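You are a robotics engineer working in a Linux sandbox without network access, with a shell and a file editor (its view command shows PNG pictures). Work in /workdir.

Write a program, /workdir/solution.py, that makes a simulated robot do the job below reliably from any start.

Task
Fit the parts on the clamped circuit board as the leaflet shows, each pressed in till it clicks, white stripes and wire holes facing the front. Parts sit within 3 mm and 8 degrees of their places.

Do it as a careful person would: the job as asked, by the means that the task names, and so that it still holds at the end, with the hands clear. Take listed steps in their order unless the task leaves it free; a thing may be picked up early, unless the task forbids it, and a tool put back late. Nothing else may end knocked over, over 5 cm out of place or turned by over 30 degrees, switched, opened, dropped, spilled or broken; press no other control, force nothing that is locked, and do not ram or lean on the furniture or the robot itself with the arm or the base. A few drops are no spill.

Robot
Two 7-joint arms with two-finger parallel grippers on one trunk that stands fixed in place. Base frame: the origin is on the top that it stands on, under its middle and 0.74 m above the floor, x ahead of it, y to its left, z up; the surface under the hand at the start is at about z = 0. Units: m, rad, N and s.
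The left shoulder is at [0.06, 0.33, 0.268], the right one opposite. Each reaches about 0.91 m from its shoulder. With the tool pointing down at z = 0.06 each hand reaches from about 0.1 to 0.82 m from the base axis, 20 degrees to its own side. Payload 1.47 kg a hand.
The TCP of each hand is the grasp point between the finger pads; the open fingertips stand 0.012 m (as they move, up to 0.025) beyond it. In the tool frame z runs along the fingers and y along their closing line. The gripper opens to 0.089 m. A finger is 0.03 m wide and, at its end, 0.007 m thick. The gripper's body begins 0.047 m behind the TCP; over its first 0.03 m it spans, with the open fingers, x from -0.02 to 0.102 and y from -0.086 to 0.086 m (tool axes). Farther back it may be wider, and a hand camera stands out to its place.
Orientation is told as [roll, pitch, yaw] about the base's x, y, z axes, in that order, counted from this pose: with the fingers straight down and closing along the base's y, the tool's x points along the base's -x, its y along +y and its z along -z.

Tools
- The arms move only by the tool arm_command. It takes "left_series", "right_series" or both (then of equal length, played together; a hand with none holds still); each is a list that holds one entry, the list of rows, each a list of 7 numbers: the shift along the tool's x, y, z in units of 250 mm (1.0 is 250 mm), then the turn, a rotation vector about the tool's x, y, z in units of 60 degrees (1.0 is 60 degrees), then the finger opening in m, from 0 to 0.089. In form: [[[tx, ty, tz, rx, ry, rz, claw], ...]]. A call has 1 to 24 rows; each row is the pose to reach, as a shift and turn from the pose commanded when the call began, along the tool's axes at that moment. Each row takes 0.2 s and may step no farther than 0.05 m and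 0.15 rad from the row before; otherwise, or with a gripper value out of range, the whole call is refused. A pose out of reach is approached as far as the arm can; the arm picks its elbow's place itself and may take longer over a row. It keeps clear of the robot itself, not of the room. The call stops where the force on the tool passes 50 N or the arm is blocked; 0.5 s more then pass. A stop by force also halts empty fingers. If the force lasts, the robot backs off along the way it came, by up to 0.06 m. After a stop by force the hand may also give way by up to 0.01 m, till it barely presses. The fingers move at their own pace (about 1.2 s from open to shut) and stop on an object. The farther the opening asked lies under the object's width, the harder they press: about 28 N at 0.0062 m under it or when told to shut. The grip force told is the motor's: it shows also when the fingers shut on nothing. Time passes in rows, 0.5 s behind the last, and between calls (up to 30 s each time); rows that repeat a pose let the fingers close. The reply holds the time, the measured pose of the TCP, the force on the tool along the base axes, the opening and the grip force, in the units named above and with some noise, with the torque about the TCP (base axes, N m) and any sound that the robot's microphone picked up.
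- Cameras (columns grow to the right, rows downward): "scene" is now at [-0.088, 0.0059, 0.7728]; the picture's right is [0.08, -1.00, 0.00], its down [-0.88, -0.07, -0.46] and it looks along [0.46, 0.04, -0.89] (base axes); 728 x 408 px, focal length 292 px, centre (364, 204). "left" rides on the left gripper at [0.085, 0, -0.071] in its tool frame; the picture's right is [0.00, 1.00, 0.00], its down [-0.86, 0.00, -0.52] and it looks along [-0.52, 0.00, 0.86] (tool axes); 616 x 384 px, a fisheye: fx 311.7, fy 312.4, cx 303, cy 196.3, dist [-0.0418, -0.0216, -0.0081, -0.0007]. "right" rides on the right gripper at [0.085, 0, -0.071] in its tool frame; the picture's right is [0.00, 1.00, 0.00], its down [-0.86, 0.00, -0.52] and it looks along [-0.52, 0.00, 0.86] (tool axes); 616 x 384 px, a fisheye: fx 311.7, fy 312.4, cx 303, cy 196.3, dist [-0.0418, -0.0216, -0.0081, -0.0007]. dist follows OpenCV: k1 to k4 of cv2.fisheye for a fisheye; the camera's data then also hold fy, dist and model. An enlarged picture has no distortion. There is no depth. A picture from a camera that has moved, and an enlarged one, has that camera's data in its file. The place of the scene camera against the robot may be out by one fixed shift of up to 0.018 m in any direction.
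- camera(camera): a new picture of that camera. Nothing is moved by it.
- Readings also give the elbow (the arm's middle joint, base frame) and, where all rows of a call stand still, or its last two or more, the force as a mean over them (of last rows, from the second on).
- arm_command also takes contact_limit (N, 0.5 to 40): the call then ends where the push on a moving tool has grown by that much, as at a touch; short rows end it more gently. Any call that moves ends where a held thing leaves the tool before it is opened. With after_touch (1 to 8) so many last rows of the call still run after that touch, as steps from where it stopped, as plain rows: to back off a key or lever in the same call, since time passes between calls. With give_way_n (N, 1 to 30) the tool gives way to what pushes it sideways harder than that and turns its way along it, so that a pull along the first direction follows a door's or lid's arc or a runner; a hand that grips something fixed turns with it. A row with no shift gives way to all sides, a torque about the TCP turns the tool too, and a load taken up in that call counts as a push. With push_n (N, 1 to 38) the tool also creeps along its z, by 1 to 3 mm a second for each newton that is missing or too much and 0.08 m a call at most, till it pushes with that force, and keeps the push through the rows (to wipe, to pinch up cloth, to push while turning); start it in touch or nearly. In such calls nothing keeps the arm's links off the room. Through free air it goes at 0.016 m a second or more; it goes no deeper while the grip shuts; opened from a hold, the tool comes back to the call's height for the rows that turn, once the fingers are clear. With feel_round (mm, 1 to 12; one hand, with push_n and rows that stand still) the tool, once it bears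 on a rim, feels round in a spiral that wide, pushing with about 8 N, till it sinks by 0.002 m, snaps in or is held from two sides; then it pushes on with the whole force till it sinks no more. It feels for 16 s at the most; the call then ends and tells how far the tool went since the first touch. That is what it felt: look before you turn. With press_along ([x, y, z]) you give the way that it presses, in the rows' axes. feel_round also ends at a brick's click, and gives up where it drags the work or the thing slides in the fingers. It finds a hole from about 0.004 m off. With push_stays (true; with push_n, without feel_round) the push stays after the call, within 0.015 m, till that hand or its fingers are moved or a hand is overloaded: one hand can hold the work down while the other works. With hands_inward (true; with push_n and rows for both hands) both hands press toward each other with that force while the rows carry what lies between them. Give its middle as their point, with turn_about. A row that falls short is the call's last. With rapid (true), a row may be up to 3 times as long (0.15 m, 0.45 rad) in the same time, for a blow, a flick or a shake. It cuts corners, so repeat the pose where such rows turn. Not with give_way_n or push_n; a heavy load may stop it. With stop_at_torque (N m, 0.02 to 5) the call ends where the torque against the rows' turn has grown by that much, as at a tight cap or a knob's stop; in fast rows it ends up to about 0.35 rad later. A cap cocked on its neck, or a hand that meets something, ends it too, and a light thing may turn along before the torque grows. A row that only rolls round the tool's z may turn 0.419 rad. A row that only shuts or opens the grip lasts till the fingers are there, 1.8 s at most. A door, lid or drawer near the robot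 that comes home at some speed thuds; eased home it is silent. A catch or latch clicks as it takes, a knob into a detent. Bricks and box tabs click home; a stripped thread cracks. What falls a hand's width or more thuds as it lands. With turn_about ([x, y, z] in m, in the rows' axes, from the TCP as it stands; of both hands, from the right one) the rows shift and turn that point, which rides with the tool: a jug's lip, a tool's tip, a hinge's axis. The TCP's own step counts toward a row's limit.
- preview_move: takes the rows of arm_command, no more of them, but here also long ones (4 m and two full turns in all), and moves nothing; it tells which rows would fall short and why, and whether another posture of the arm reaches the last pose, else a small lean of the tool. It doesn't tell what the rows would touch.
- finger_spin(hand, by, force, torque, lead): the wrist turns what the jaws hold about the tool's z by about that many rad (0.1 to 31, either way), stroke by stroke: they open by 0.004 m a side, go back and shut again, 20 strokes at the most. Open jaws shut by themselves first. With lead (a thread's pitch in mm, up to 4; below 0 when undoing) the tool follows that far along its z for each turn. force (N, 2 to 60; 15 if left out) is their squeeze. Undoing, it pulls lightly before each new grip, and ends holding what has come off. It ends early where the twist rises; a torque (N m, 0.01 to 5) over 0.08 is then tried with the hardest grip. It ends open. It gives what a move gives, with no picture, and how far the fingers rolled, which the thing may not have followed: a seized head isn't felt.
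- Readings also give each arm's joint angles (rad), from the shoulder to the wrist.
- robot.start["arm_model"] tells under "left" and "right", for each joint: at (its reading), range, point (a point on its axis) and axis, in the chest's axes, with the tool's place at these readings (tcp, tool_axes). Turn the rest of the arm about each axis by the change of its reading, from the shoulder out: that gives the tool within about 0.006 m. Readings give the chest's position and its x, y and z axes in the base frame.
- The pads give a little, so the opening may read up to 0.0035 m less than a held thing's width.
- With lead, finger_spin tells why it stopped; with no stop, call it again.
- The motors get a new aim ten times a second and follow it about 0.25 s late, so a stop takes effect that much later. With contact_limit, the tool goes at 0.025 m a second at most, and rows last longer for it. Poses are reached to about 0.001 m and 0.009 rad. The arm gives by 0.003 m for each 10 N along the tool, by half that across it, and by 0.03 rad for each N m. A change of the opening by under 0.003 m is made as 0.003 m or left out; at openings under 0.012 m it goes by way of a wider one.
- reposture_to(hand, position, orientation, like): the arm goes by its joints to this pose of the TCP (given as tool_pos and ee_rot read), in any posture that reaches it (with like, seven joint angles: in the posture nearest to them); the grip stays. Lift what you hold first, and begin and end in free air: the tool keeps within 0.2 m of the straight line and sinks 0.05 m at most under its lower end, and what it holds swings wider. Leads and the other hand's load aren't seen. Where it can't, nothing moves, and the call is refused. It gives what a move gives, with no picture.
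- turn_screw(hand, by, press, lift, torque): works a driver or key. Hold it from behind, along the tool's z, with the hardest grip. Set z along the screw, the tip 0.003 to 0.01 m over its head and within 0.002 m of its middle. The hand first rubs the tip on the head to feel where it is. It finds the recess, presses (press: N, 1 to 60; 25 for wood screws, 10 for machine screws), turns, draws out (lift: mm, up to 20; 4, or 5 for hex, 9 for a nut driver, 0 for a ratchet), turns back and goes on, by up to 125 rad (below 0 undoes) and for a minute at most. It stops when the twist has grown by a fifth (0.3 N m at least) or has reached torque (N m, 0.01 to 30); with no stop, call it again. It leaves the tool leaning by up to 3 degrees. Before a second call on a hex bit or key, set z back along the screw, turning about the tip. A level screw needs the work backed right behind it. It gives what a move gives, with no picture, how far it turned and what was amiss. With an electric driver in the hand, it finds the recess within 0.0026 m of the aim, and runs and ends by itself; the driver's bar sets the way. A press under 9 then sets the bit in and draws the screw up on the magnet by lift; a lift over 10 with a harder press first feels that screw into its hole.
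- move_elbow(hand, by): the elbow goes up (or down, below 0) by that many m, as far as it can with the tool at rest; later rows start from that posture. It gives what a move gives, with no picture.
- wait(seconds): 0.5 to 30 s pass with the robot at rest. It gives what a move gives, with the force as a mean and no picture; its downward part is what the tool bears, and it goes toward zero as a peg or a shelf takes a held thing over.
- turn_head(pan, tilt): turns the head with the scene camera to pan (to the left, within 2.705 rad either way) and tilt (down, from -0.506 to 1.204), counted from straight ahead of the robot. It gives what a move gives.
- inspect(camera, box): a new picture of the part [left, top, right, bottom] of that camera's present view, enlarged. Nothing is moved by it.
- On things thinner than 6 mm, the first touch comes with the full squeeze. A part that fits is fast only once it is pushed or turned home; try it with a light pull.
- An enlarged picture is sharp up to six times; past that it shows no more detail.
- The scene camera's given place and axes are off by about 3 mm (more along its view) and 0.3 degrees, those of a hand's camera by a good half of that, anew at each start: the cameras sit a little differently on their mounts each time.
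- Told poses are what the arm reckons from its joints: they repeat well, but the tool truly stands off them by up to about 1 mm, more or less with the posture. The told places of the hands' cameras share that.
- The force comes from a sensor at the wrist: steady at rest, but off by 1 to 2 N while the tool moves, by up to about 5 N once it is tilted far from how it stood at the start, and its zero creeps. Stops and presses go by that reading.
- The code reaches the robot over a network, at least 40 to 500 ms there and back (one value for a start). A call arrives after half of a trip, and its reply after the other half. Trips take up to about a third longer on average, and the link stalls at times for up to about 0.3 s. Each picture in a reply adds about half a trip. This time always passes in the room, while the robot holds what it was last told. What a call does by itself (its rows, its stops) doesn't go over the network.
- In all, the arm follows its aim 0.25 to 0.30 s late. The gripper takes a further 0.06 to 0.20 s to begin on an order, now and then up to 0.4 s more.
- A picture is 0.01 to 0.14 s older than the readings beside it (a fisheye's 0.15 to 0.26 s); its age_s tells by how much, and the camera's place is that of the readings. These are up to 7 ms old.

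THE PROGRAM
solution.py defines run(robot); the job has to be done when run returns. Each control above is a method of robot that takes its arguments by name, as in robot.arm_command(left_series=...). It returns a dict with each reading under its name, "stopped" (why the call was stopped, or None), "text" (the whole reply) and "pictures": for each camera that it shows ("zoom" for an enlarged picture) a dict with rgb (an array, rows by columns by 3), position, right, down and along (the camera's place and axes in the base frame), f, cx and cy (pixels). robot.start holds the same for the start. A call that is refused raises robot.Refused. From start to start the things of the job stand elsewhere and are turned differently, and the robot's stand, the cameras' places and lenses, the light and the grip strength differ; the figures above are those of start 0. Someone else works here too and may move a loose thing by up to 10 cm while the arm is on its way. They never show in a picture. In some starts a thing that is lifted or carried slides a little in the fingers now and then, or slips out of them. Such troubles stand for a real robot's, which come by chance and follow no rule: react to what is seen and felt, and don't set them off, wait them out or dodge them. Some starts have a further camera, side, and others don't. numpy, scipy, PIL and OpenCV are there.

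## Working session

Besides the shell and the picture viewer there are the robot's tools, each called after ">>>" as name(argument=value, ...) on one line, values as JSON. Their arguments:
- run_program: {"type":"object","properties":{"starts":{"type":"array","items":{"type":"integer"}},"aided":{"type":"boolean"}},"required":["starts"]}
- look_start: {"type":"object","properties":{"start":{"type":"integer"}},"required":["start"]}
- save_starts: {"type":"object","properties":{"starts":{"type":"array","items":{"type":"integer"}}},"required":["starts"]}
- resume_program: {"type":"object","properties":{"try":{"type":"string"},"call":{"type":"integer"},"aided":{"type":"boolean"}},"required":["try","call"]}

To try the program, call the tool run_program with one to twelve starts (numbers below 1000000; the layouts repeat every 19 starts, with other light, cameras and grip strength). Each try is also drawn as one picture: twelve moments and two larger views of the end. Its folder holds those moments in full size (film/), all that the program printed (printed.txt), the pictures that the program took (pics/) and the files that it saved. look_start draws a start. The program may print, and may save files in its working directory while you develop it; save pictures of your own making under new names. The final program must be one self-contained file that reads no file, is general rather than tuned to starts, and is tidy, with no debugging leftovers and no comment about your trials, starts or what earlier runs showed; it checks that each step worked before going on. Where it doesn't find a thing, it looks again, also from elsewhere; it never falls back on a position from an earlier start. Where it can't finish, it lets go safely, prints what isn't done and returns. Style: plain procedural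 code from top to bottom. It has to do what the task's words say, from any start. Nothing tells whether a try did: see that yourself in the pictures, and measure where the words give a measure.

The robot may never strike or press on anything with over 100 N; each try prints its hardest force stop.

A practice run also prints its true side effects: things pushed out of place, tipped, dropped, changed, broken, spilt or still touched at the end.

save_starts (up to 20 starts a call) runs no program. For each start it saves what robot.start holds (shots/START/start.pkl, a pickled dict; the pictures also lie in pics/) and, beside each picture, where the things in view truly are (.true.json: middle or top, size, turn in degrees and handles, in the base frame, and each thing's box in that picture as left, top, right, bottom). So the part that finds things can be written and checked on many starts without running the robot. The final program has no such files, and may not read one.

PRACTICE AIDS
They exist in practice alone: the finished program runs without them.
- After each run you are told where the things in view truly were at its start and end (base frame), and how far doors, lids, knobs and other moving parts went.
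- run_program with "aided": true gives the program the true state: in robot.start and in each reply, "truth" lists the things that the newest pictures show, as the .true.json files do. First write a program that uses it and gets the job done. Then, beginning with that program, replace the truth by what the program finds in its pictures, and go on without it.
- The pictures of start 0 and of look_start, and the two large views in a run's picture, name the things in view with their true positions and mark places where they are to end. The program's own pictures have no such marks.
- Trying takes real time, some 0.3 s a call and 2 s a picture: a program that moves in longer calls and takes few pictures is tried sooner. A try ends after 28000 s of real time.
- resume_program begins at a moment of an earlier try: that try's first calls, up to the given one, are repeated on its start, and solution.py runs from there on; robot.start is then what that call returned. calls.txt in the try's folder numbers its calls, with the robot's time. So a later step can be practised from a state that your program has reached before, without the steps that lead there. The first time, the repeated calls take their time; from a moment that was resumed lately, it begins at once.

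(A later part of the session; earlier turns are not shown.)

```bash
mkdir -p /workdir/dev; cd /workdir; cat > dev/base.py <<'EOF'
import numpy as np, cv2, time, pickle
from scipy.spatial.transform import Rotation as Rot
R0=np.diag([-1.,1.,-1.])
def rpy2R(r): return Rot.from_euler('xyz',r).as_matrix()@R0
def R2rpy(R): return Rot.from_matrix(R@R0).as_euler('xyz')
def Rx(a): return Rot.from_rotvec([a,0,0]).as_matrix()
def Ry(a): return Rot.from_rotvec([0,a,0]).as_matrix()
def Rz(a): return Rot.from_rotvec([0,0,a]).as_matrix()
class S: pass
st=S()
def init(robot):
    st.robot=robot; st.last=robot.start; st.cmd={}; st.grip={}
    for h in ('left','right'):
        st.cmd[h]=meas(h); st.grip[h]=0.089
def meas(h): return np.array(st.last[h+'_tool_pos']), rpy2R(st.last[h+'_ee_rot'])
def move(h,p,R=None,grip=None,step=0.045,rstep=0.14,**kw):
    p=np.array(p,float)
    if R is None: R=st.cmd[h][1]
    if grip is not None: st.grip[h]=grip
    p0,Ra=st.cmd[h]
    rv=Rot.from_matrix(Ra.T@R).as_rotvec(); d=Ra.T@(p-p0)
    n=max(1,int(np.ceil(max(np.linalg.norm(d)/step,np.linalg.norm(rv)/rstep))))
    if n>24:
        move(h,p0+(p-p0)/2,Ra@Rot.from_rotvec(rv/2).as_matrix(),step=step,rstep=rstep,**kw)
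        return move(h,p,R,step=step,rstep=rstep,**kw)
    rows=[list(map(float,list(d*k/n/0.25)+list(rv*k/n/(np.pi/3))+[st.grip[h]])) for k in range(1,n+1)]
    r=st.robot.arm_command(**{h+'_series':[rows]},**kw); st.last=r
    st.cmd[h]=(p,R)
    pm,Rm=meas(h)
    print('move',h,np.round(p,4),'err',np.round((pm-p)*1000,1),np.round(Rot.from_matrix(Rm@R.T).as_rotvec(),3),'t',r['time_s'],r['stopped'],'q',r[h+'_joint angles'])
    if r['stopped']: st.cmd[h]=(pm,Rm)
    return r
EOF
cat dev/base.py > solution.py; cat >> solution.py <<'EOF'
def run(robot):
    init(robot)
    r=move('left',[0.3,0.45,0.35]); print(r['text']); print(r.keys(), r['pictures'].keys())
    move('right',[0.3,-0.45,0.35])
    r=robot.camera(camera='scene'); print(r['text']); print(r.keys())
    for box in ([335,25,500,150],[340,35,420,95],[415,35,495,95],[340,85,420,145],[415,85,495,145],[325,150,440,215]):
        r=robot.inspect(camera='scene',box=box); z=r['pictures']['zoom']; print({a:(b.shape if a=='rgb' else b) for a,b in z.items()}); print(r['text'])
    move('right',[0.42,-0.07,0.22],Ry(-0.45)@R0)
    robot.camera(camera='right')
    for box in ([150,50,460,330],):
        r=robot.inspect(camera='right',box=box); z=r['pictures']['zoom']; print({a:(b.shape if a=='rgb' else b) for a,b in z.items()})
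    move('right',[0.37,0,0.12],Ry(0.4)@R0)
    robot.camera(camera='right')
    for box in ([100,50,500,330],[100,50,300,200],[300,50,500,200],[100,180,300,330],[300,180,500,330]):
        r=robot.inspect(camera='right',box=box); z=r['pictures']['zoom']; print({a:(b.shape if a=='rgb' else b) for a,b in z.items()})
EOF
```

```text
(no output)
```

>>> run_program(starts=[0], aided=true)

```text
start 0: the program ran to its end; ended at 12 s after 19 calls; force stops 0; side effects: none; picture: runs/003_start0/film.png
truly, at the start (base frame, m): mains terminal middle [0.511, 0.345, 0.007], turned -59.0 degrees; film capacitor middle [0.534, -0.359, 0.006], turned -132.0 degrees; ring choke middle [0.269, 0.161, 0.009], turned -43.0 degrees; dimming module middle [0.147, -0.123, 0.008], turned 166.0 degrees; bulk capacitor middle [0.241, 0.293, 0.011], turned -129.0 degrees; bulk capacitor middle [0.29, 0.419, 0.011], turned 179.0 degrees; power transformer middle [0.5, -0.077, 0.017], turned -163.0 degrees; transistor cooler middle [0.433, 0.161, 0.012], turned 123.0 degrees; output capacitor middle [0.201, -0.2, 0.008], turned -145.0 degrees; output capacitor middle [0.25, -0.146, 0.008], turned 36.0 degrees; output terminal middle [0.498, -0.132, 0.007], turned -88.0 degrees; leaflet middle [0.656, -0.072, 0.133], turned -85.0 degrees; left kitting block middle [0.37, 0.28, 0.006], turned -90.0 degrees; right kitting block middle [0.37, -0.28, 0.006], turned -90.0 degrees
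truly, at the end (base frame, m): mains terminal middle [0.511, 0.345, 0.007], turned -59.0 degrees; film capacitor middle [0.534, -0.359, 0.006], turned -132.0 degrees; ring choke middle [0.269, 0.161, 0.009], turned -43.0 degrees; dimming module middle [0.147, -0.123, 0.008], turned 166.0 degrees; bulk capacitor middle [0.241, 0.293, 0.011], turned -129.0 degrees; bulk capacitor middle [0.29, 0.419, 0.011], turned 179.0 degrees; power transformer middle [0.5, -0.077, 0.017], turned -163.0 degrees; transistor cooler middle [0.433, 0.161, 0.012], turned 123.0 degrees; output capacitor middle [0.201, -0.2, 0.008], turned -145.0 degrees; output capacitor middle [0.25, -0.146, 0.008], turned 36.0 degrees; output terminal middle [0.498, -0.132, 0.007], turned -88.0 degrees; leaflet middle [0.656, -0.072, 0.133], turned -85.0 degrees; left kitting block middle [0.37, 0.28, 0.006], turned -90.0 degrees; right kitting block middle [0.37, -0.28, 0.006], turned -90.0 degrees
s own
{'position': array([-0.088 ,  0.0059,  0.7728]), 'right': array([ 0.0818, -0.9967,  0.    ]), 'down': array([-0.8832, -0.0725, -0.4634]), 'along': array([ 0.4618,  0.0379, -0.8862]), 'f': 1983.0, 'cx': -254.8, 'cy': 809.2, 'age_s': 0.02, 'rgb': (408, 728, 3)}
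6.80 times; it has an f, cx and cy of its own
{'position': array([-0.088 ,  0.0059,  0.7728]), 'right': array([ 0.0818, -0.9967,  0.    ]), 'down': array([-0.8832, -0.0725, -0.4634]), 'along': array([ 0.4618,  0.0379, -0.8862]), 'f': 1830.5, 'cx': 247.9, 'cy': 339.0, 'age_s': 0.04, 'rgb': (408, 728, 3)}
6.28 times; it has an f, cx and cy of its own
move right [ 0.42 -0.07  0.22] err [ 0.3 -0.2  0.8] [0.002 0.001 0.001] t 8.8 None q [1.093, -0.297, -0.354, 2.461, -0.63, 0.712, -1.972]
{'position': array([ 0.3123, -0.0688,  0.2495]), 'right': array([-0.0022,  1.    ,  0.0025]), 'down': array([ 0.5459, -0.0009,  0.8379]), 'along': array([ 0.8379,  0.0032, -0.5459]), 'f': 500.3, 'cx': 302.7, 'cy': 323.0, 'age_s': 0.188, 'rgb': (616, 616, 3)}
move right [0.37 0.   0.12] err [0.2 0.3 0.3] [-0.002  0.     0.001] t 11.2 None q [1.086, 0.339, -0.426, 1.944, 0.398, 1.246, -2.681]
{'position': array([0.3187, 0.0015, 0.2209]), 'right': array([-9.e-04,  1.e+00,  3.e-04]), 'down': array([9.893e-01, 8.000e-04, 1.453e-01]), 'along': array([ 1.453e-01,  3.000e-04, -9.893e-01]), 'f': 349.3, 'cx': 315.1, 'cy': 320.2, 'age_s': 0.182, 'rgb': (616, 616, 3)}
{'position': array([0.3186, 0.0015, 0.2208]), 'right': array([-9.e-04,  1.e+00,  2.e-04]), 'down': array([9.893e-01, 8.000e-04, 1.454e-01]), 'along': array([ 1.454e-01,  2.000e-04, -9.893e-01]), 'f': 689.9, 'cx': 622.5, 'cy': 526.7, 'age_s': 0.156, 'rgb': (616, 616, 3)}
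{'position': array([0.3186, 0.0014, 0.2208]), 'right': array([-8.e-04,  1.e+00,  1.e-04]), 'down': array([9.893e-01, 8.000e-04, 1.454e-01]), 'along': array([ 1.454e-01,  2.000e-04, -9.893e-01]), 'f': 706.7, 'cx': 7.3, 'cy': 528.1, 'age_s': 0.176, 'rgb': (616, 616, 3)}
{'position': array([0.3186, 0.0014, 0.2208]), 'right': array([-8.e-04,  1.e+00, -0.e+00]), 'down': array([9.893e-01, 8.000e-04, 1.454e-01]), 'along': array([ 1.454e-01,  1.000e-04, -9.893e-01]), 'f': 707.8, 'cx': 622.7, 'cy': 125.6, 'age_s': 0.172, 'rgb': (616, 616, 3)}
{'position': array([0.3186, 0.0014, 0.2208]), 'right': array([-9.e-04,  1.e+00, -0.e+00]), 'down': array([9.893e-01, 8.000e-04, 1.454e-01]), 'along': array([ 1.454e-01,  1.000e-04, -9.893e-01]), 'f': 724.3, 'cx': 7.2, 'cy': 124.4, 'age_s': 0.169, 'rgb': (616, 616, 3)}
```

```bash
cd /workdir/runs/003_start0; ls . pics film; cut -c1-600 printed.txt | head -60; cat calls.txt | cut -c1-200
```

```text
.:
calls.txt
film
film.png
pics
printed.txt
solution.py

film:
00_0s.png
01_0s.png
02_5s.png
03_5s.png
04_5s.png
05_5s.png
06_5s.png
07_11s.png
08_11s.png
09_11s.png
10_12s.png
11_12s.png

pics:
000_left.json
000_left.png
000_right.json
000_right.png
000_scene.json
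000_scene.png
004_scene.json
004_scene.png
005_zoom.json
005_zoom.png
006_zoom.json
006_zoom.png
007_zoom.json
007_zoom.png
008_zoom.json
008_zoom.png
009_zoom.json
009_zoom.png
010_zoom.json
010_zoom.png
012_right.json
012_right.png
013_zoom.json
013_zoom.png
016_right.json
016_right.png
017_zoom.json
017_zoom.png
018_zoom.json
018_zoom.png
019_zoom.json
019_zoom.png
020_zoom.json
020_zoom.png
021_zoom.json
021_zoom.png
move left [0.3  0.45 0.35] err [-0.3  0.3  0.3] [-0.002 -0.     0.002] t 1.9 None q [0.831, -1.105, -0.641, 2.236, -0.588, 1.859, -2.822]
time_s: 1.9
left_tool_pos: [0.2997, 0.4503, 0.3503]
left_ee_rot: [-0.004, -0.002, 0.002]
left_contact_force: [-0.1, -0.1, 0.1]
left_moment: [0.02, -0.01, -0.01]
left_width: 0.0889
left_grasp_force: 0.2
left_joint angles: [0.831, -1.105, -0.641, 2.236, -0.588, 1.859, -2.822]
left_elbow: [-0.081, 0.53, 0.437]
right_tool_pos: [0.3867, -0.0592, 0.3172]
right_ee_rot: [0.0, 0.0, 0.0]
right_contact_force: [-0.1, 0.1, -0.1]
right_moment: [-0.01, -0.01, 0.0]
right_width: 0.0889
right_grasp_force: 0.1
right_joint angles: [0.627, -0.187, 0.058, 1.984, 0.012, 1.344, -2.459]
right_elbow: [0.056, -0.3291, 0.566]
left joints allow a turn about the tool's z of: [1.047, -6.283]
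chest position: [0.0001, -0.0, 0.268]
chest axes: [[1.0, 0.0001, 0.0], [-0.0001, 1.0, 0.0], [0.0, 0.0, 1.0]]
head pan, tilt: [0.082, 1.089]
dict_keys(['stopped', 'text', 'time_s', 'left_tool_pos', 'left_ee_rot', 'left_contact_force', 'left_moment', 'left_width', 'left_grasp_force', 'left_joint angles', 'left_elbow', 'right_tool_pos', 'right_ee_rot', 'right_contact_force', 'right_moment', 'right_width', 'right_grasp_force', 'right_joint angles', 'right_elbow', "left joints allow a turn about the tool's z of", 'chest position', 'chest axes', 'head pan, tilt', 'truth', 'pictures']) dict_keys([])
move right [ 0.3  -0.45  0.35] err [0.3 0.1 0.8] [0. 0. 0.] t 5.1 None q [0.75, -1.051, -0.625, 2.243, -0.55, 1.815, -2.882]
taken
dict_keys(['stopped', 'text', 'taken', 'truth', 'pictures'])
{'position': array([-0.088 ,  0.0059,  0.7728]), 'right': array([ 0.0818, -0.9967,  0.    ]), 'down': array([-0.8832, -0.0725, -0.4634]), 'along': array([ 0.4618,  0.0379, -0.8862]), 'f': 951.9, 'cx': 189.4, 'cy': 584.3, 'age_s': 0.043, 'rgb': (408, 728, 3)}
3.26 times; it has an f, cx and cy of its own
{'position': array([-0.088 ,  0.0059,  0.7728]), 'right': array([ 0.0818, -0.9967,  0.    ]), 'down': array([-0.8832, -0.0725, -0.4634]), 'along': array([ 0.4618,  0.0379, -0.8862]), 'f': 1983.0, 'cx': 255.2, 'cy': 1149.2, 'age_s': 0.04, 'rgb': (408, 728, 3)}
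6.80 times; it has an f, cx and cy of its own
{'position': array([-0.088 ,  0.0059,  0.7728]), 'right': array([ 0.0818, -0.9967,  0.    ]), 'down': array([-0.8832, -0.0725, -0.4634]), 'along': array([ 0.4618,  0.0379, -0.8862]), 'f': 1983.0, 'cx': -254.8, 'cy': 1149.2, 'age_s': 0.037, 'rgb': (408, 728, 3)}
6.80 times; it has an f, cx and cy of its own
{'position': array([-0.088 ,  0.0059,  0.7728]), 'right': array([ 0.0818, -0.9967,  0.    ]), 'down': array([-0.8832, -0.0725, -0.4634]), 'along': array([ 0.4618,  0.0379, -0.8862]), 'f': 1983.0, 'cx': 255.2, 'cy': 809.2, 'age_s': 0.034, 'rgb': (408, 728, 3)}
6.80 times; it has an f, cx and cy of its own
{'position': array([-0.088 ,  0.0059,  0.7728]), 'right': array([ 0.0818, -0.9967,  0.    ]), 'down': array([-0.8832, -0.0725, -0.4634]), 'along': array([ 0.4618,  0.0379, -0.8862]), 'f': 1983.0, 'cx': -254.8, 'cy': 809.2, 'age_s': 0.02, 'rgb': (408, 728, 3)}
6.80 times; it has an f, cx and cy of its own
{'position': array([-0.088 ,  0.0059,  0.7728]), 'right': array([ 0.0818, -0.9967,  0.    ]), 'down': array([-0.8832, -0.0725, -0.4634]), 'along': array([ 0.4618,  0.0379, -0.8862]), 'f': 1830.5, 'cx': 247.9, 'cy': 339.0, 'age_s': 0.04, 'rgb': (408, 728, 3)}
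6.28 times; it has an f, cx and cy of its own
move right [ 0.42 -0.07  0.22] err [ 0.3 -0.2  0.8] [0.002 0.001 0.001] t 8.8 None q [1.093, -0.297, -0.354, 2.461, -0.63, 0.712, -1.972]
{'position': array([ 0.3123, -0.0688,  0.2495]), 'right': array([-0.0022,  1.    ,  0.0025]), 'down': array([ 0.5459, -0.0009,  0.8379]), 'along': array([ 0.8379,  0.0032, -0.5459]), 'f': 500.3, 'cx': 302.7, 'cy': 323.0, 'age_s': 0.188, 'rgb': (616, 616, 3)}
move right [0.37 0.   0.12] err [0.2 0.3 0.3] [-0.002  0.     0.001] t 11.2 None q [1.086, 0.339, -0.426, 1.944, 0.398, 1.246, -2.681]
{'position': array([0.3187, 0.0015, 0.2209]), 'right': array([-9.e-04,  1.e+00,  3.e-04]), 'down': array([9.893e-01, 8.000e-04, 1.453e-01]), 'along': array([ 1.453e-01,  3.000e-04, -9.893e-01]), 'f': 349.3, 'cx': 315.1, 'cy': 320.2, 'age_s': 0.182, 'rgb': (616, 616, 3)}
{'position': array([0.3186, 0.0015, 0.2208]), 'right': array([-9.e-04,  1.e+00,  2.e-04]), 'down': array([9.893e-01, 8.000e-04, 1.454e-01]), 'along': array([ 1.454e-01,  2.000e-04, -9.893e-01]), 'f': 689.9, 'cx': 622.5, 'cy': 526.7, 'age_s': 0.156, 'rgb': (616, 616, 3)}
{'position': array([0.3186, 0.0014, 0.2208]), 'right': array([-8.e-04,  1.e+00,  1.e-04]), 'down': array([9.893e-01, 8.000e-04, 1.454e-01]), 'along': array([ 1.454e-01,  2.000e-04, -9.893e-01]), 'f': 706.7, 'cx': 7.3, 'cy': 528.1, 'age_s': 0.176, 'rgb': (616, 616, 3)}
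{'position': array([0.3186, 0.0014, 0.2208]), 'right': array([-8.e-04,  1.e+00, -0.e+00]), 'down': array([9.893e-01, 8.000e-04, 1.454e-01]), 'along': array([ 1.454e-01,  1.000e-04, -9.893e-01]), 'f': 707.8, 'cx': 622.7, 'cy': 125.6, 'age_s': 0.172, 'rgb': (616, 616, 3)}
{'position': array([0.3186, 0.0014, 0.2208]), 'right': array([-9.e-04,  1.e+00, -0.e+00]), 'down': array([9.893e-01, 8.000e-04, 1.454e-01]), 'along': array([ 1.454e-01,  1.000e-04, -9.893e-01]), 'f': 724.3, 'cx': 7.2, 'cy': 124.4, 'age_s': 0.169, 'rgb': (616, 616, 3)}
1 1.9 s arm_command
2 5.1 s arm_command
3 5.2 s camera
4 5.3 s inspect
5 5.5 s inspect
6 5.6 s inspect
7 5.7 s inspect
8 5.9 s inspect
9 6.0 s inspect
10 8.8 s arm_command
11 8.9 s camera
12 9.0 s inspect
13 11.2 s arm_command
14 11.5 s camera
15 11.6 s inspect
16 11.7 s inspect
17 11.9 s inspect
18 12.0 s inspect
19 12.1 s inspect
```

View /workdir/runs/003_start0/film.png

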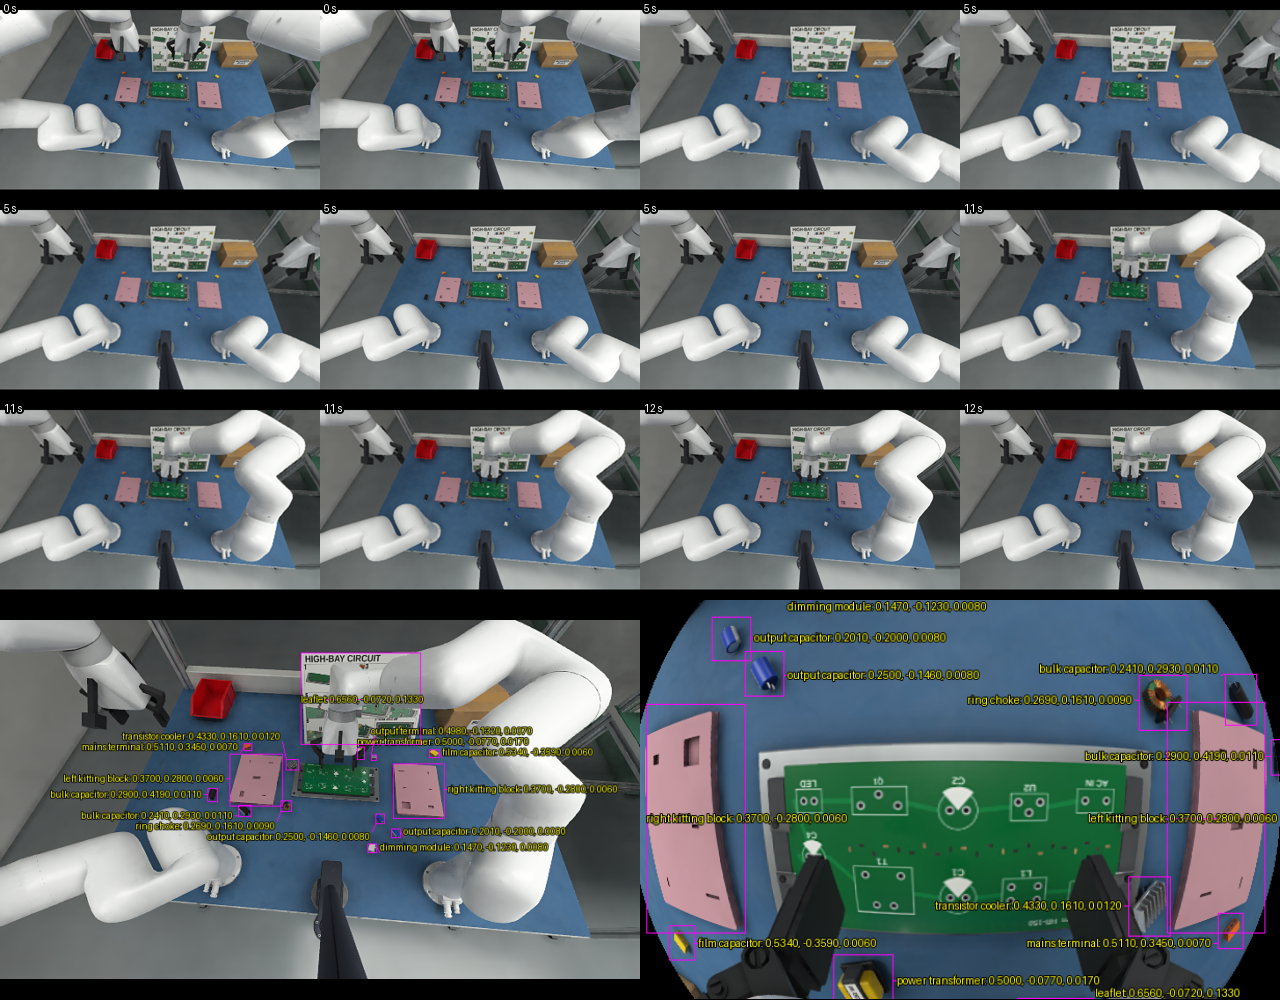

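```bash
cd /workdir/runs/003_start0/pics; python3 -c "
import cv2,numpy as np
r=lambda n:cv2.imread(f'{n:03d}_zoom.png')
cv2.imwrite('/tmp/a.png',np.vstack([np.hstack([r(6),r(7)]),np.hstack([r(8),r(9)])]))
cv2.imwrite('/tmp/b.png',np.hstack([cv2.resize(r(13),None,fx=1.3,fy=1.3)[::-1,::-1],cv2.resize(r(17),None,fx=1.3,fy=1.3)[::-1,::-1]]))
cv2.imwrite('/tmp/c.png',np.vstack([np.hstack([r(18),r(19)]),np.hstack([r(20),r(21)])])[::-1,::-1])
"
```

```text
(no output)
```

View /tmp/a.png

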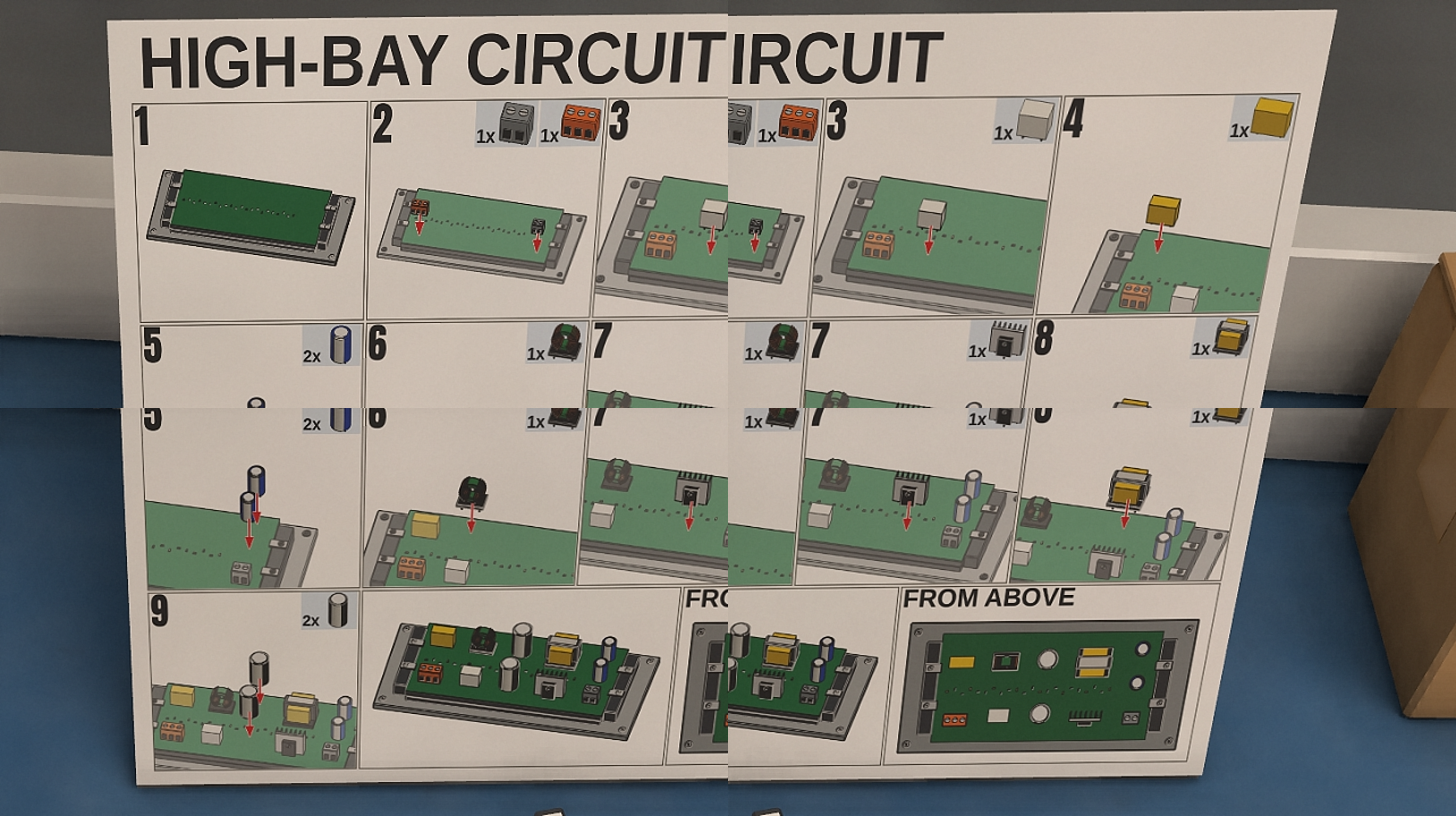

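View /tmp/b.png

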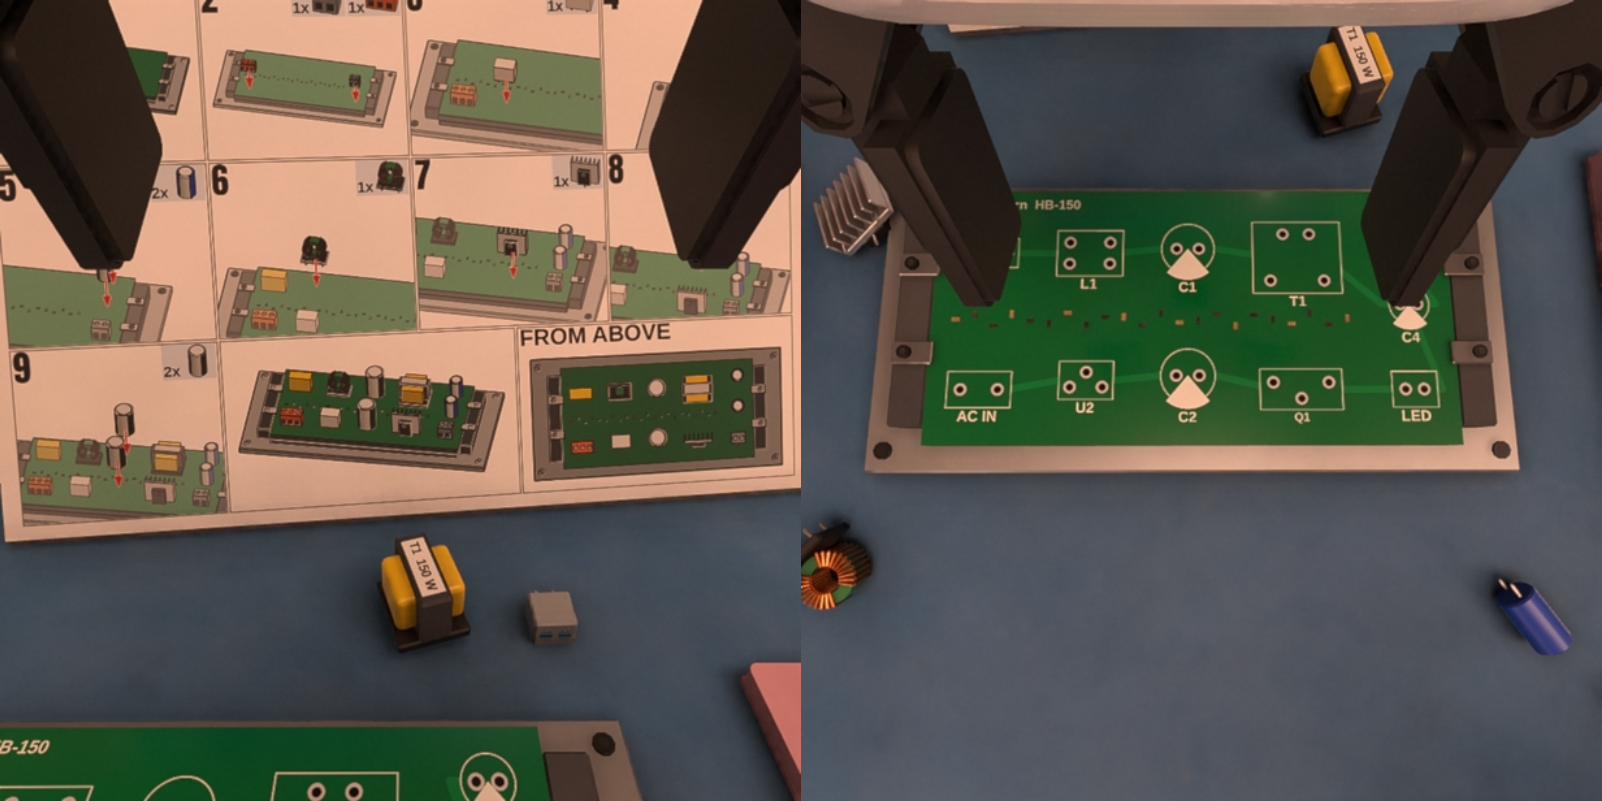

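View /tmp/c.png

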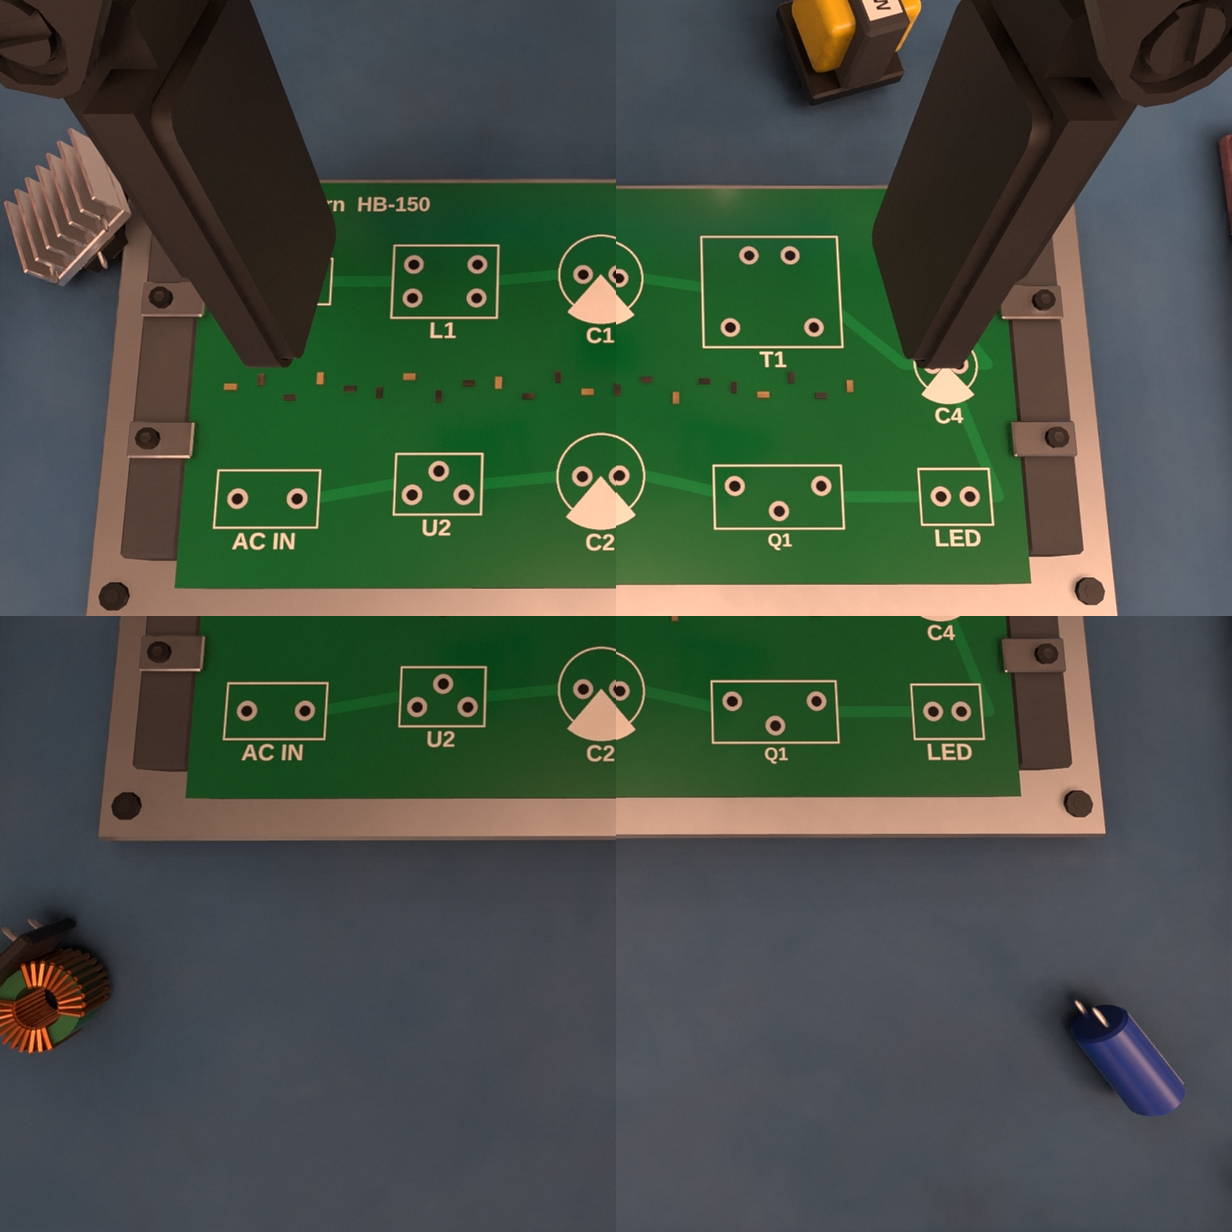

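```bash
cd /workdir; cat >> dev/base.py <<'EOF'
CAM_T=np.array([0.085,0,-0.071])
def proj(pic,P):
    d=np.atleast_2d(P)-pic['position']
    x=d@pic['right']; y=d@pic['down']; z=d@pic['along']
    if pic.get('model')=='fisheye':
        r=np.hypot(x,y)+1e-12; th=np.arctan2(r,z); k=pic['dist']; t2=th*th
        td=th*(1+t2*(k[0]+t2*(k[1]+t2*(k[2]+t2*k[3]))))
        return np.stack([pic['cx']+pic['f']*td*x/r,pic['cy']+pic['fy']*td*y/r],-1)
    return np.stack([pic['cx']+pic['f']*x/z,pic['cy']+pic['f']*y/z],-1)
def campic(h):
    p0=st.robot.start['pictures'][h]
    ps,Rs=np.array(st.robot.start[h+'_tool_pos']),rpy2R(st.robot.start[h+'_ee_rot'])
    p,R=meas(h); Q=R@Rs.T
    d=dict(p0); d['position']=p+Q@(p0['position']-ps)
    for k in('right','down','along'): d[k]=Q@p0[k]
    return d
def zoom(h,P,rad):
    c=campic(h); uv=proj(c,P)[0]; r=rad/np.linalg.norm(P-c['position'])*c['f']
    box=[int(max(0,uv[0]-r)),int(max(0,uv[1]-r)),int(min(616,uv[0]+r)),int(min(384,uv[1]+r))]
    return st.robot.inspect(camera=h,box=box)
def view_pose(P,dirn,dist,up):
    # camera's axis along dirn at dist from P
    a=np.array(dirn,float); a/=np.linalg.norm(a); dn=np.array(up,float); dn-=a*(dn@a); dn/=np.linalg.norm(dn)
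    C=np.stack([np.cross(dn,a),dn,a],1)
    at=np.array([-0.519,0,0.8548]); dt=np.array([-0.8548,0,-0.519]); Ct=np.stack([np.cross(dt,at),dt,at],1)
    R=C@Ct.T
    return P-a*dist-R@CAM_T,R
def things(r): return r['truth']['things'] if isinstance(r['truth'],dict) else r['truth']
EOF
cat dev/base.py > solution.py; cat >> solution.py <<'EOF'
def run(robot):
    init(robot)
    T=things(robot.start); print(T)
    move('left',[0.3,0.45,0.3]); move('right',[0.3,-0.45,0.3])
    seen=set()
    for t in T:
        if 'block' in t['name'] or t['name'] in('leaflet','board carton','emptied bin'): continue
        P=np.array(t['centre']); 
        if tuple(P) in seen: continue
        seen.add(tuple(P))
        h='left' if P[1]>0 else 'right'; o='right' if h=='left' else 'left'
        move(o,[0.3,0.45 if o=='left' else -0.45,0.3],R0)
        for az,el in ((0,0),(0,0.6),(1.2,0.6),(-1.2,0.6)):
            d=Rz(az)@np.array([np.sin(el),0,-np.cos(el)])
            p,R=view_pose(P,d,0.16,Rz(az)@np.array([1,0,0.]))
            move(h,p,R)
            zoom(h,P,0.03); print('PIC',t['name'],az,el)
        move(h,p+[0,0,0.1],R0)
    move('left',[0.3,0.45,0.3],R0); move('right',[0.3,-0.45,0.3],R0)
    for h,y in(('left',0.28),('right',-0.28)):
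        p,R=view_pose(np.array([0.37,y,0.012]),[0,0,-1],0.22,[1,0,0]); move(h,p,R)
        robot.inspect(camera=h,box=[150,40,460,350])
    # gripper views
    move('right',[0.33,-0.05,0.15],R0)
    for g in (0.089,0.025,0.0):
        move('right',[0.33,-0.05,0.15],R0,grip=g)
        robot.wait(seconds=1)
        P=np.array([0.33,-0.05,0.2])
        p,R=view_pose(P,[0,-1,-0.35],0.3,[0,0,1]); move('left',p,R)
        zoom('left',P,0.14); zoom('left',np.array([0.33,-0.05,0.16]),0.05)
        move('right',[0.33,-0.05,0.15],Rz(np.pi/2)@R0)
        zoom('left',P,0.14); zoom('left',np.array([0.33,-0.05,0.16]),0.05)
        robot.camera(camera='right')
EOF
```

```text
(no output)
```

>>> run_program(starts=[0], aided=true)

```text
start 0: the program crashed; ended at 51 s after 31 calls; force stops 0; side effects: none; picture: runs/004_start0/film.png
truly, at the start (base frame, m): mains terminal middle [0.511, 0.345, 0.007], turned -59.0 degrees; film capacitor middle [0.534, -0.359, 0.006], turned -132.0 degrees; ring choke middle [0.269, 0.161, 0.009], turned -43.0 degrees; dimming module middle [0.147, -0.123, 0.008], turned 166.0 degrees; bulk capacitor middle [0.241, 0.293, 0.011], turned -129.0 degrees; bulk capacitor middle [0.29, 0.419, 0.011], turned 179.0 degrees; power transformer middle [0.5, -0.077, 0.017], turned -163.0 degrees; transistor cooler middle [0.433, 0.161, 0.012], turned 123.0 degrees; output capacitor middle [0.201, -0.2, 0.008], turned -145.0 degrees; output capacitor middle [0.25, -0.146, 0.008], turned 36.0 degrees; output terminal middle [0.498, -0.132, 0.007], turned -88.0 degrees; leaflet middle [0.656, -0.072, 0.133], turned -85.0 degrees; left kitting block middle [0.37, 0.28, 0.006], turned -90.0 degrees; right kitting block middle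 [0.37, -0.28, 0.006], turned -90.0 degrees
truly, at the end (base frame, m): mains terminal middle [0.511, 0.345, 0.007], turned -59.0 degrees; film capacitor middle [0.534, -0.359, 0.006], turned -132.0 degrees; ring choke middle [0.269, 0.161, 0.009], turned -43.0 degrees; dimming module middle [0.147, -0.123, 0.008], turned 166.0 degrees; bulk capacitor middle [0.241, 0.293, 0.011], turned -129.0 degrees; bulk capacitor middle [0.29, 0.419, 0.011], turned 179.0 degrees; power transformer middle [0.5, -0.077, 0.017], turned -163.0 degrees; transistor cooler middle [0.433, 0.161, 0.012], turned 123.0 degrees; output capacitor middle [0.201, -0.2, 0.008], turned -145.0 degrees; output capacitor middle [0.25, -0.146, 0.008], turned 36.0 degrees; output terminal middle [0.498, -0.132, 0.007], turned -88.0 degrees; left kitting block middle [0.37, 0.28, 0.006], turned -90.0 degrees; right kitting block middle [0.37, -0.28, 0.006], turned -90.0 degrees; leaflet middle [0.656, -0.072, 0.133], turned -85.0 degrees
t [0.3  0.45 0.3 ] err [ -24.3 -102.6    0.4] [-0.    -0.007  0.452] t 22.8 None q [1.395, -1.471, -0.592, 2.459, -0.677, 2.03, -1.703]
move right [ 0.5698 -0.359   0.0612] err [-0.4  1.   1.7] [-0.004 -0.012 -0.004] t 25.2 None q [2.47, -1.073, -2.124, 1.342, -0.716, 1.717, -2.751]
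PIC film capacitor 0 0
move right [ 0.5324 -0.359   0.0718] err [-0.4  0.1 -0.2] [-0.002  0.    -0.001] t 27.0 None q [1.855, -0.719, -1.852, 2.204, -0.944, 0.894, -2.553]
PIC film capacitor 0 0.6
move right [ 0.5334 -0.3605  0.0718] err [-0.6  0.1  0.3] [ 0.004 -0.001 -0.509] t 29.0 None q [1.77, -1.485, -1.489, 2.138, -1.457, 1.536, -3.063]
PIC film capacitor 1.2 0.6
move right [ 0.5334 -0.3575  0.0718] err [ 1.  -0.1  0. ] [-0.005 -0.001 -0.507] t 33.4 None q [1.852, -1.321, -1.552, 2.093, -1.381, 1.511, -0.639]
PIC film capacitor -1.2 0.6
move right [ 0.5334 -0.3575  0.1718] err [ 1.4 -0.  -0.5] [ 0.002  0.    -0.508] t 35.9 None q [1.847, -1.351, -1.304, 2.002, -1.253, 1.712, -1.874]
move right [ 0.3  -0.45  0.3 ] err [-14.9 125.8  -0.4] [ 0.002 -0.003 -0.51 ] t 37.9 None q [1.445, -1.417, -0.618, 2.45, -0.675, 1.974, -1.6]
move left [0.3048 0.161  0.0642] err [101.4 -71.5   0.5] [ 0.004 -0.004  0.452] t 41.1 None q [2.327, -1.379, -1.651, 2.044, -0.887, 1.391, -1.573]
PIC ring choke 0 0
move left [0.2674 0.161  0.0748] err [104.8 -87.2  -0.4] [-0.001  0.002  0.454] t 43.6 None q [2.354, -1.065, -1.545, 2.388, -1.241, 1.248, -1.131]
PIC ring choke 0 0.6
move left [0.2684 0.1595 0.0748] err [105.3 -87.   -0.5] [ 0.004 -0.001  0.451] t 46.1 None q [2.402, -0.894, -1.613, 2.344, -1.072, 1.15, -0.026]
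PIC ring choke 1.2 0.6
move left [0.2684 0.1625 0.0748] err [104.  -87.7  -0.3] [-0.002  0.004  0.451] t 50.5 None q [2.307, -1.225, -1.51, 2.41, -1.33, 1.316, -2.327]
Traceback (most recent call last):
  File "solution.py", line 77, in run
    zoom(h,P,0.03); print('PIC',t['name'],az,el)
    ~~~~^^^^^^^^^^
  File "solution.py", line 52, in zoom
    return st.robot.inspect(camera=h,box=box)
           ~~~~~~~~~~~~~~~~^^^^^^^^^^^^^^^^^^
Refused: -9 is not a number from 0 to 384
```

```bash
cd /workdir; tail -n +2 runs/004_start0/printed.txt | cut -c1-220 | head -30
```

```text
move left [0.3  0.45 0.3 ] err [ 0.3 -1.   1. ] [ 0.002 -0.     0.   ] t 2.6 None q [0.777, -1.154, -0.695, 2.389, -0.637, 1.754, -2.824]
move right [ 0.3  -0.45  0.3 ] err [1.1 0.8 0.3] [0. 0. 0.] t 5.8 None q [0.688, -1.086, -0.674, 2.4, -0.59, 1.695, -2.894]
move right [ 0.3  -0.45  0.3 ] err [ 0.1 -0.4 -0.1] [0. 0. 0.] t 7.3 None q [0.684, -1.089, -0.674, 2.4, -0.592, 1.696, -2.897]
move left [0.5468 0.345  0.0622] err [0.8 0.1 1. ] [-0.002  0.004  0.001] t 9.5 None q [2.433, -1.025, -2.119, 1.456, -0.675, 1.679, -2.723]
PIC mains terminal 0 0
move left [0.5094 0.345  0.0728] err [ 0.  -0.5  0.6] [ 0.004 -0.002  0.002] t 11.4 None q [1.801, -0.649, -1.803, 2.297, -0.909, 0.843, -2.531]
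PIC mains terminal 0 0.6
move left [0.5104 0.3435 0.0728] err [-0.5 -0.3 -0.2] [-0.     0.     0.003] t 14.7 None q [1.995, -0.435, -1.993, 2.288, -0.674, 0.763, -1.463]
PIC mains terminal 1.2 0.6
move left [0.5104 0.3465 0.0728] err [-0.2 -0.4 -0.1] [-0.006 -0.004  0.453] t 18.5 None q [1.742, -1.59, -1.438, 2.225, -1.51, 1.628, -3.061]
PIC mains terminal -1.2 0.6
move left [0.5104 0.3465 0.1728] err [-0.3  0.3  0.6] [ 0.002 -0.002  0.454] t 21.0 None q [1.81, -1.379, -1.262, 2.091, -1.248, 1.738, -1.871]
move left [0.3  0.45 0.3 ] err [ -24.3 -102.6    0.4] [-0.    -0.007  0.452] t 22.8 None q [1.395, -1.471, -0.592, 2.459, -0.677, 2.03, -1.703]
move right [ 0.5698 -0.359   0.0612] err [-0.4  1.   1.7] [-0.004 -0.012 -0.004] t 25.2 None q [2.47, -1.073, -2.124, 1.342, -0.716, 1.717, -2.751]
PIC film capacitor 0 0
move right [ 0.5324 -0.359   0.0718] err [-0.4  0.1 -0.2] [-0.002  0.    -0.001] t 27.0 None q [1.855, -0.719, -1.852, 2.204, -0.944, 0.894, -2.553]
PIC film capacitor 0 0.6
move right [ 0.5334 -0.3605  0.0718] err [-0.6  0.1  0.3] [ 0.004 -0.001 -0.509] t 29.0 None q [1.77, -1.485, -1.489, 2.138, -1.457, 1.536, -3.063]
PIC film capacitor 1.2 0.6
move right [ 0.5334 -0.3575  0.0718] err [ 1.  -0.1  0. ] [-0.005 -0.001 -0.507] t 33.4 None q [1.852, -1.321, -1.552, 2.093, -1.381, 1.511, -0.639]
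PIC film capacitor -1.2 0.6
move right [ 0.5334 -0.3575  0.1718] err [ 1.4 -0.  -0.5] [ 0.002  0.    -0.508] t 35.9 None q [1.847, -1.351, -1.304, 2.002, -1.253, 1.712, -1.874]
move right [ 0.3  -0.45  0.3 ] err [-14.9 125.8  -0.4] [ 0.002 -0.003 -0.51 ] t 37.9 None q [1.445, -1.417, -0.618, 2.45, -0.675, 1.974, -1.6]
move left [0.3048 0.161  0.0642] err [101.4 -71.5   0.5] [ 0.004 -0.004  0.452] t 41.1 None q [2.327, -1.379, -1.651, 2.044, -0.887, 1.391, -1.573]
PIC ring choke 0 0
move left [0.2674 0.161  0.0748] err [104.8 -87.2  -0.4] [-0.001  0.002  0.454] t 43.6 None q [2.354, -1.065, -1.545, 2.388, -1.241, 1.248, -1.131]
PIC ring choke 0 0.6
move left [0.2684 0.1595 0.0748] err [105.3 -87.   -0.5] [ 0.004 -0.001  0.451] t 46.1 None q [2.402, -0.894, -1.613, 2.344, -1.072, 1.15, -0.026]
PIC ring choke 1.2 0.6
move left [0.2684 0.1625 0.0748] err [104.  -87.7  -0.3] [-0.002  0.004  0.451] t 50.5 None q [2.307, -1.225, -1.51, 2.41, -1.33, 1.316, -2.327]
```

```bash
cd /workdir; python3 - <<'EOF'
s=open('dev/base.py').read()
s=s.replace("    if r['stopped']: st.cmd[h]=(pm,Rm)","    if r['stopped'] or np.linalg.norm(pm-p)>0.003 or Rot.from_matrix(Rm@R.T).magnitude()>0.03: st.cmd[h]=(pm,Rm); print(r['text'][-500:])")
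open('dev/base.py','w').write(s)
t=open('solution.py').read()
t=t[t.index('def run(robot)'):]
t=t.replace("((0,0),(0,0.6),(1.2,0.6),(-1.2,0.6)):\n","((0.3,0),(0.3,0.7),(1.8,0.7),(3.3,0.5)):\n            az*=1 if h=='left' else -1\n")
t=t.replace("        move(h,p+[0,0,0.1],R0)","        move(h,p+[0,0,0.1],Rz(az/2)@R0)\n        move(h,p+[0,0,0.1],Rz(az/10)@R0)")
t=t.replace("move(o,[0.3,0.45 if o=='left' else -0.45,0.3],R0)","move(o,[0.3,0.4 if o=='left' else -0.4,0.25],R0)")
t=t.replace("Rz(np.pi/2)@R0","Rz(-np.pi/2)@R0")
t=t.replace("p,R=view_pose(P,[0,-1,-0.35],0.3,[0,0,1])","p,R=view_pose(P,[0,-1,-0.35],0.3,[0,0,-1])")
open('solution.py','w').write(s+t)
EOF
```

```text
(no output)
```

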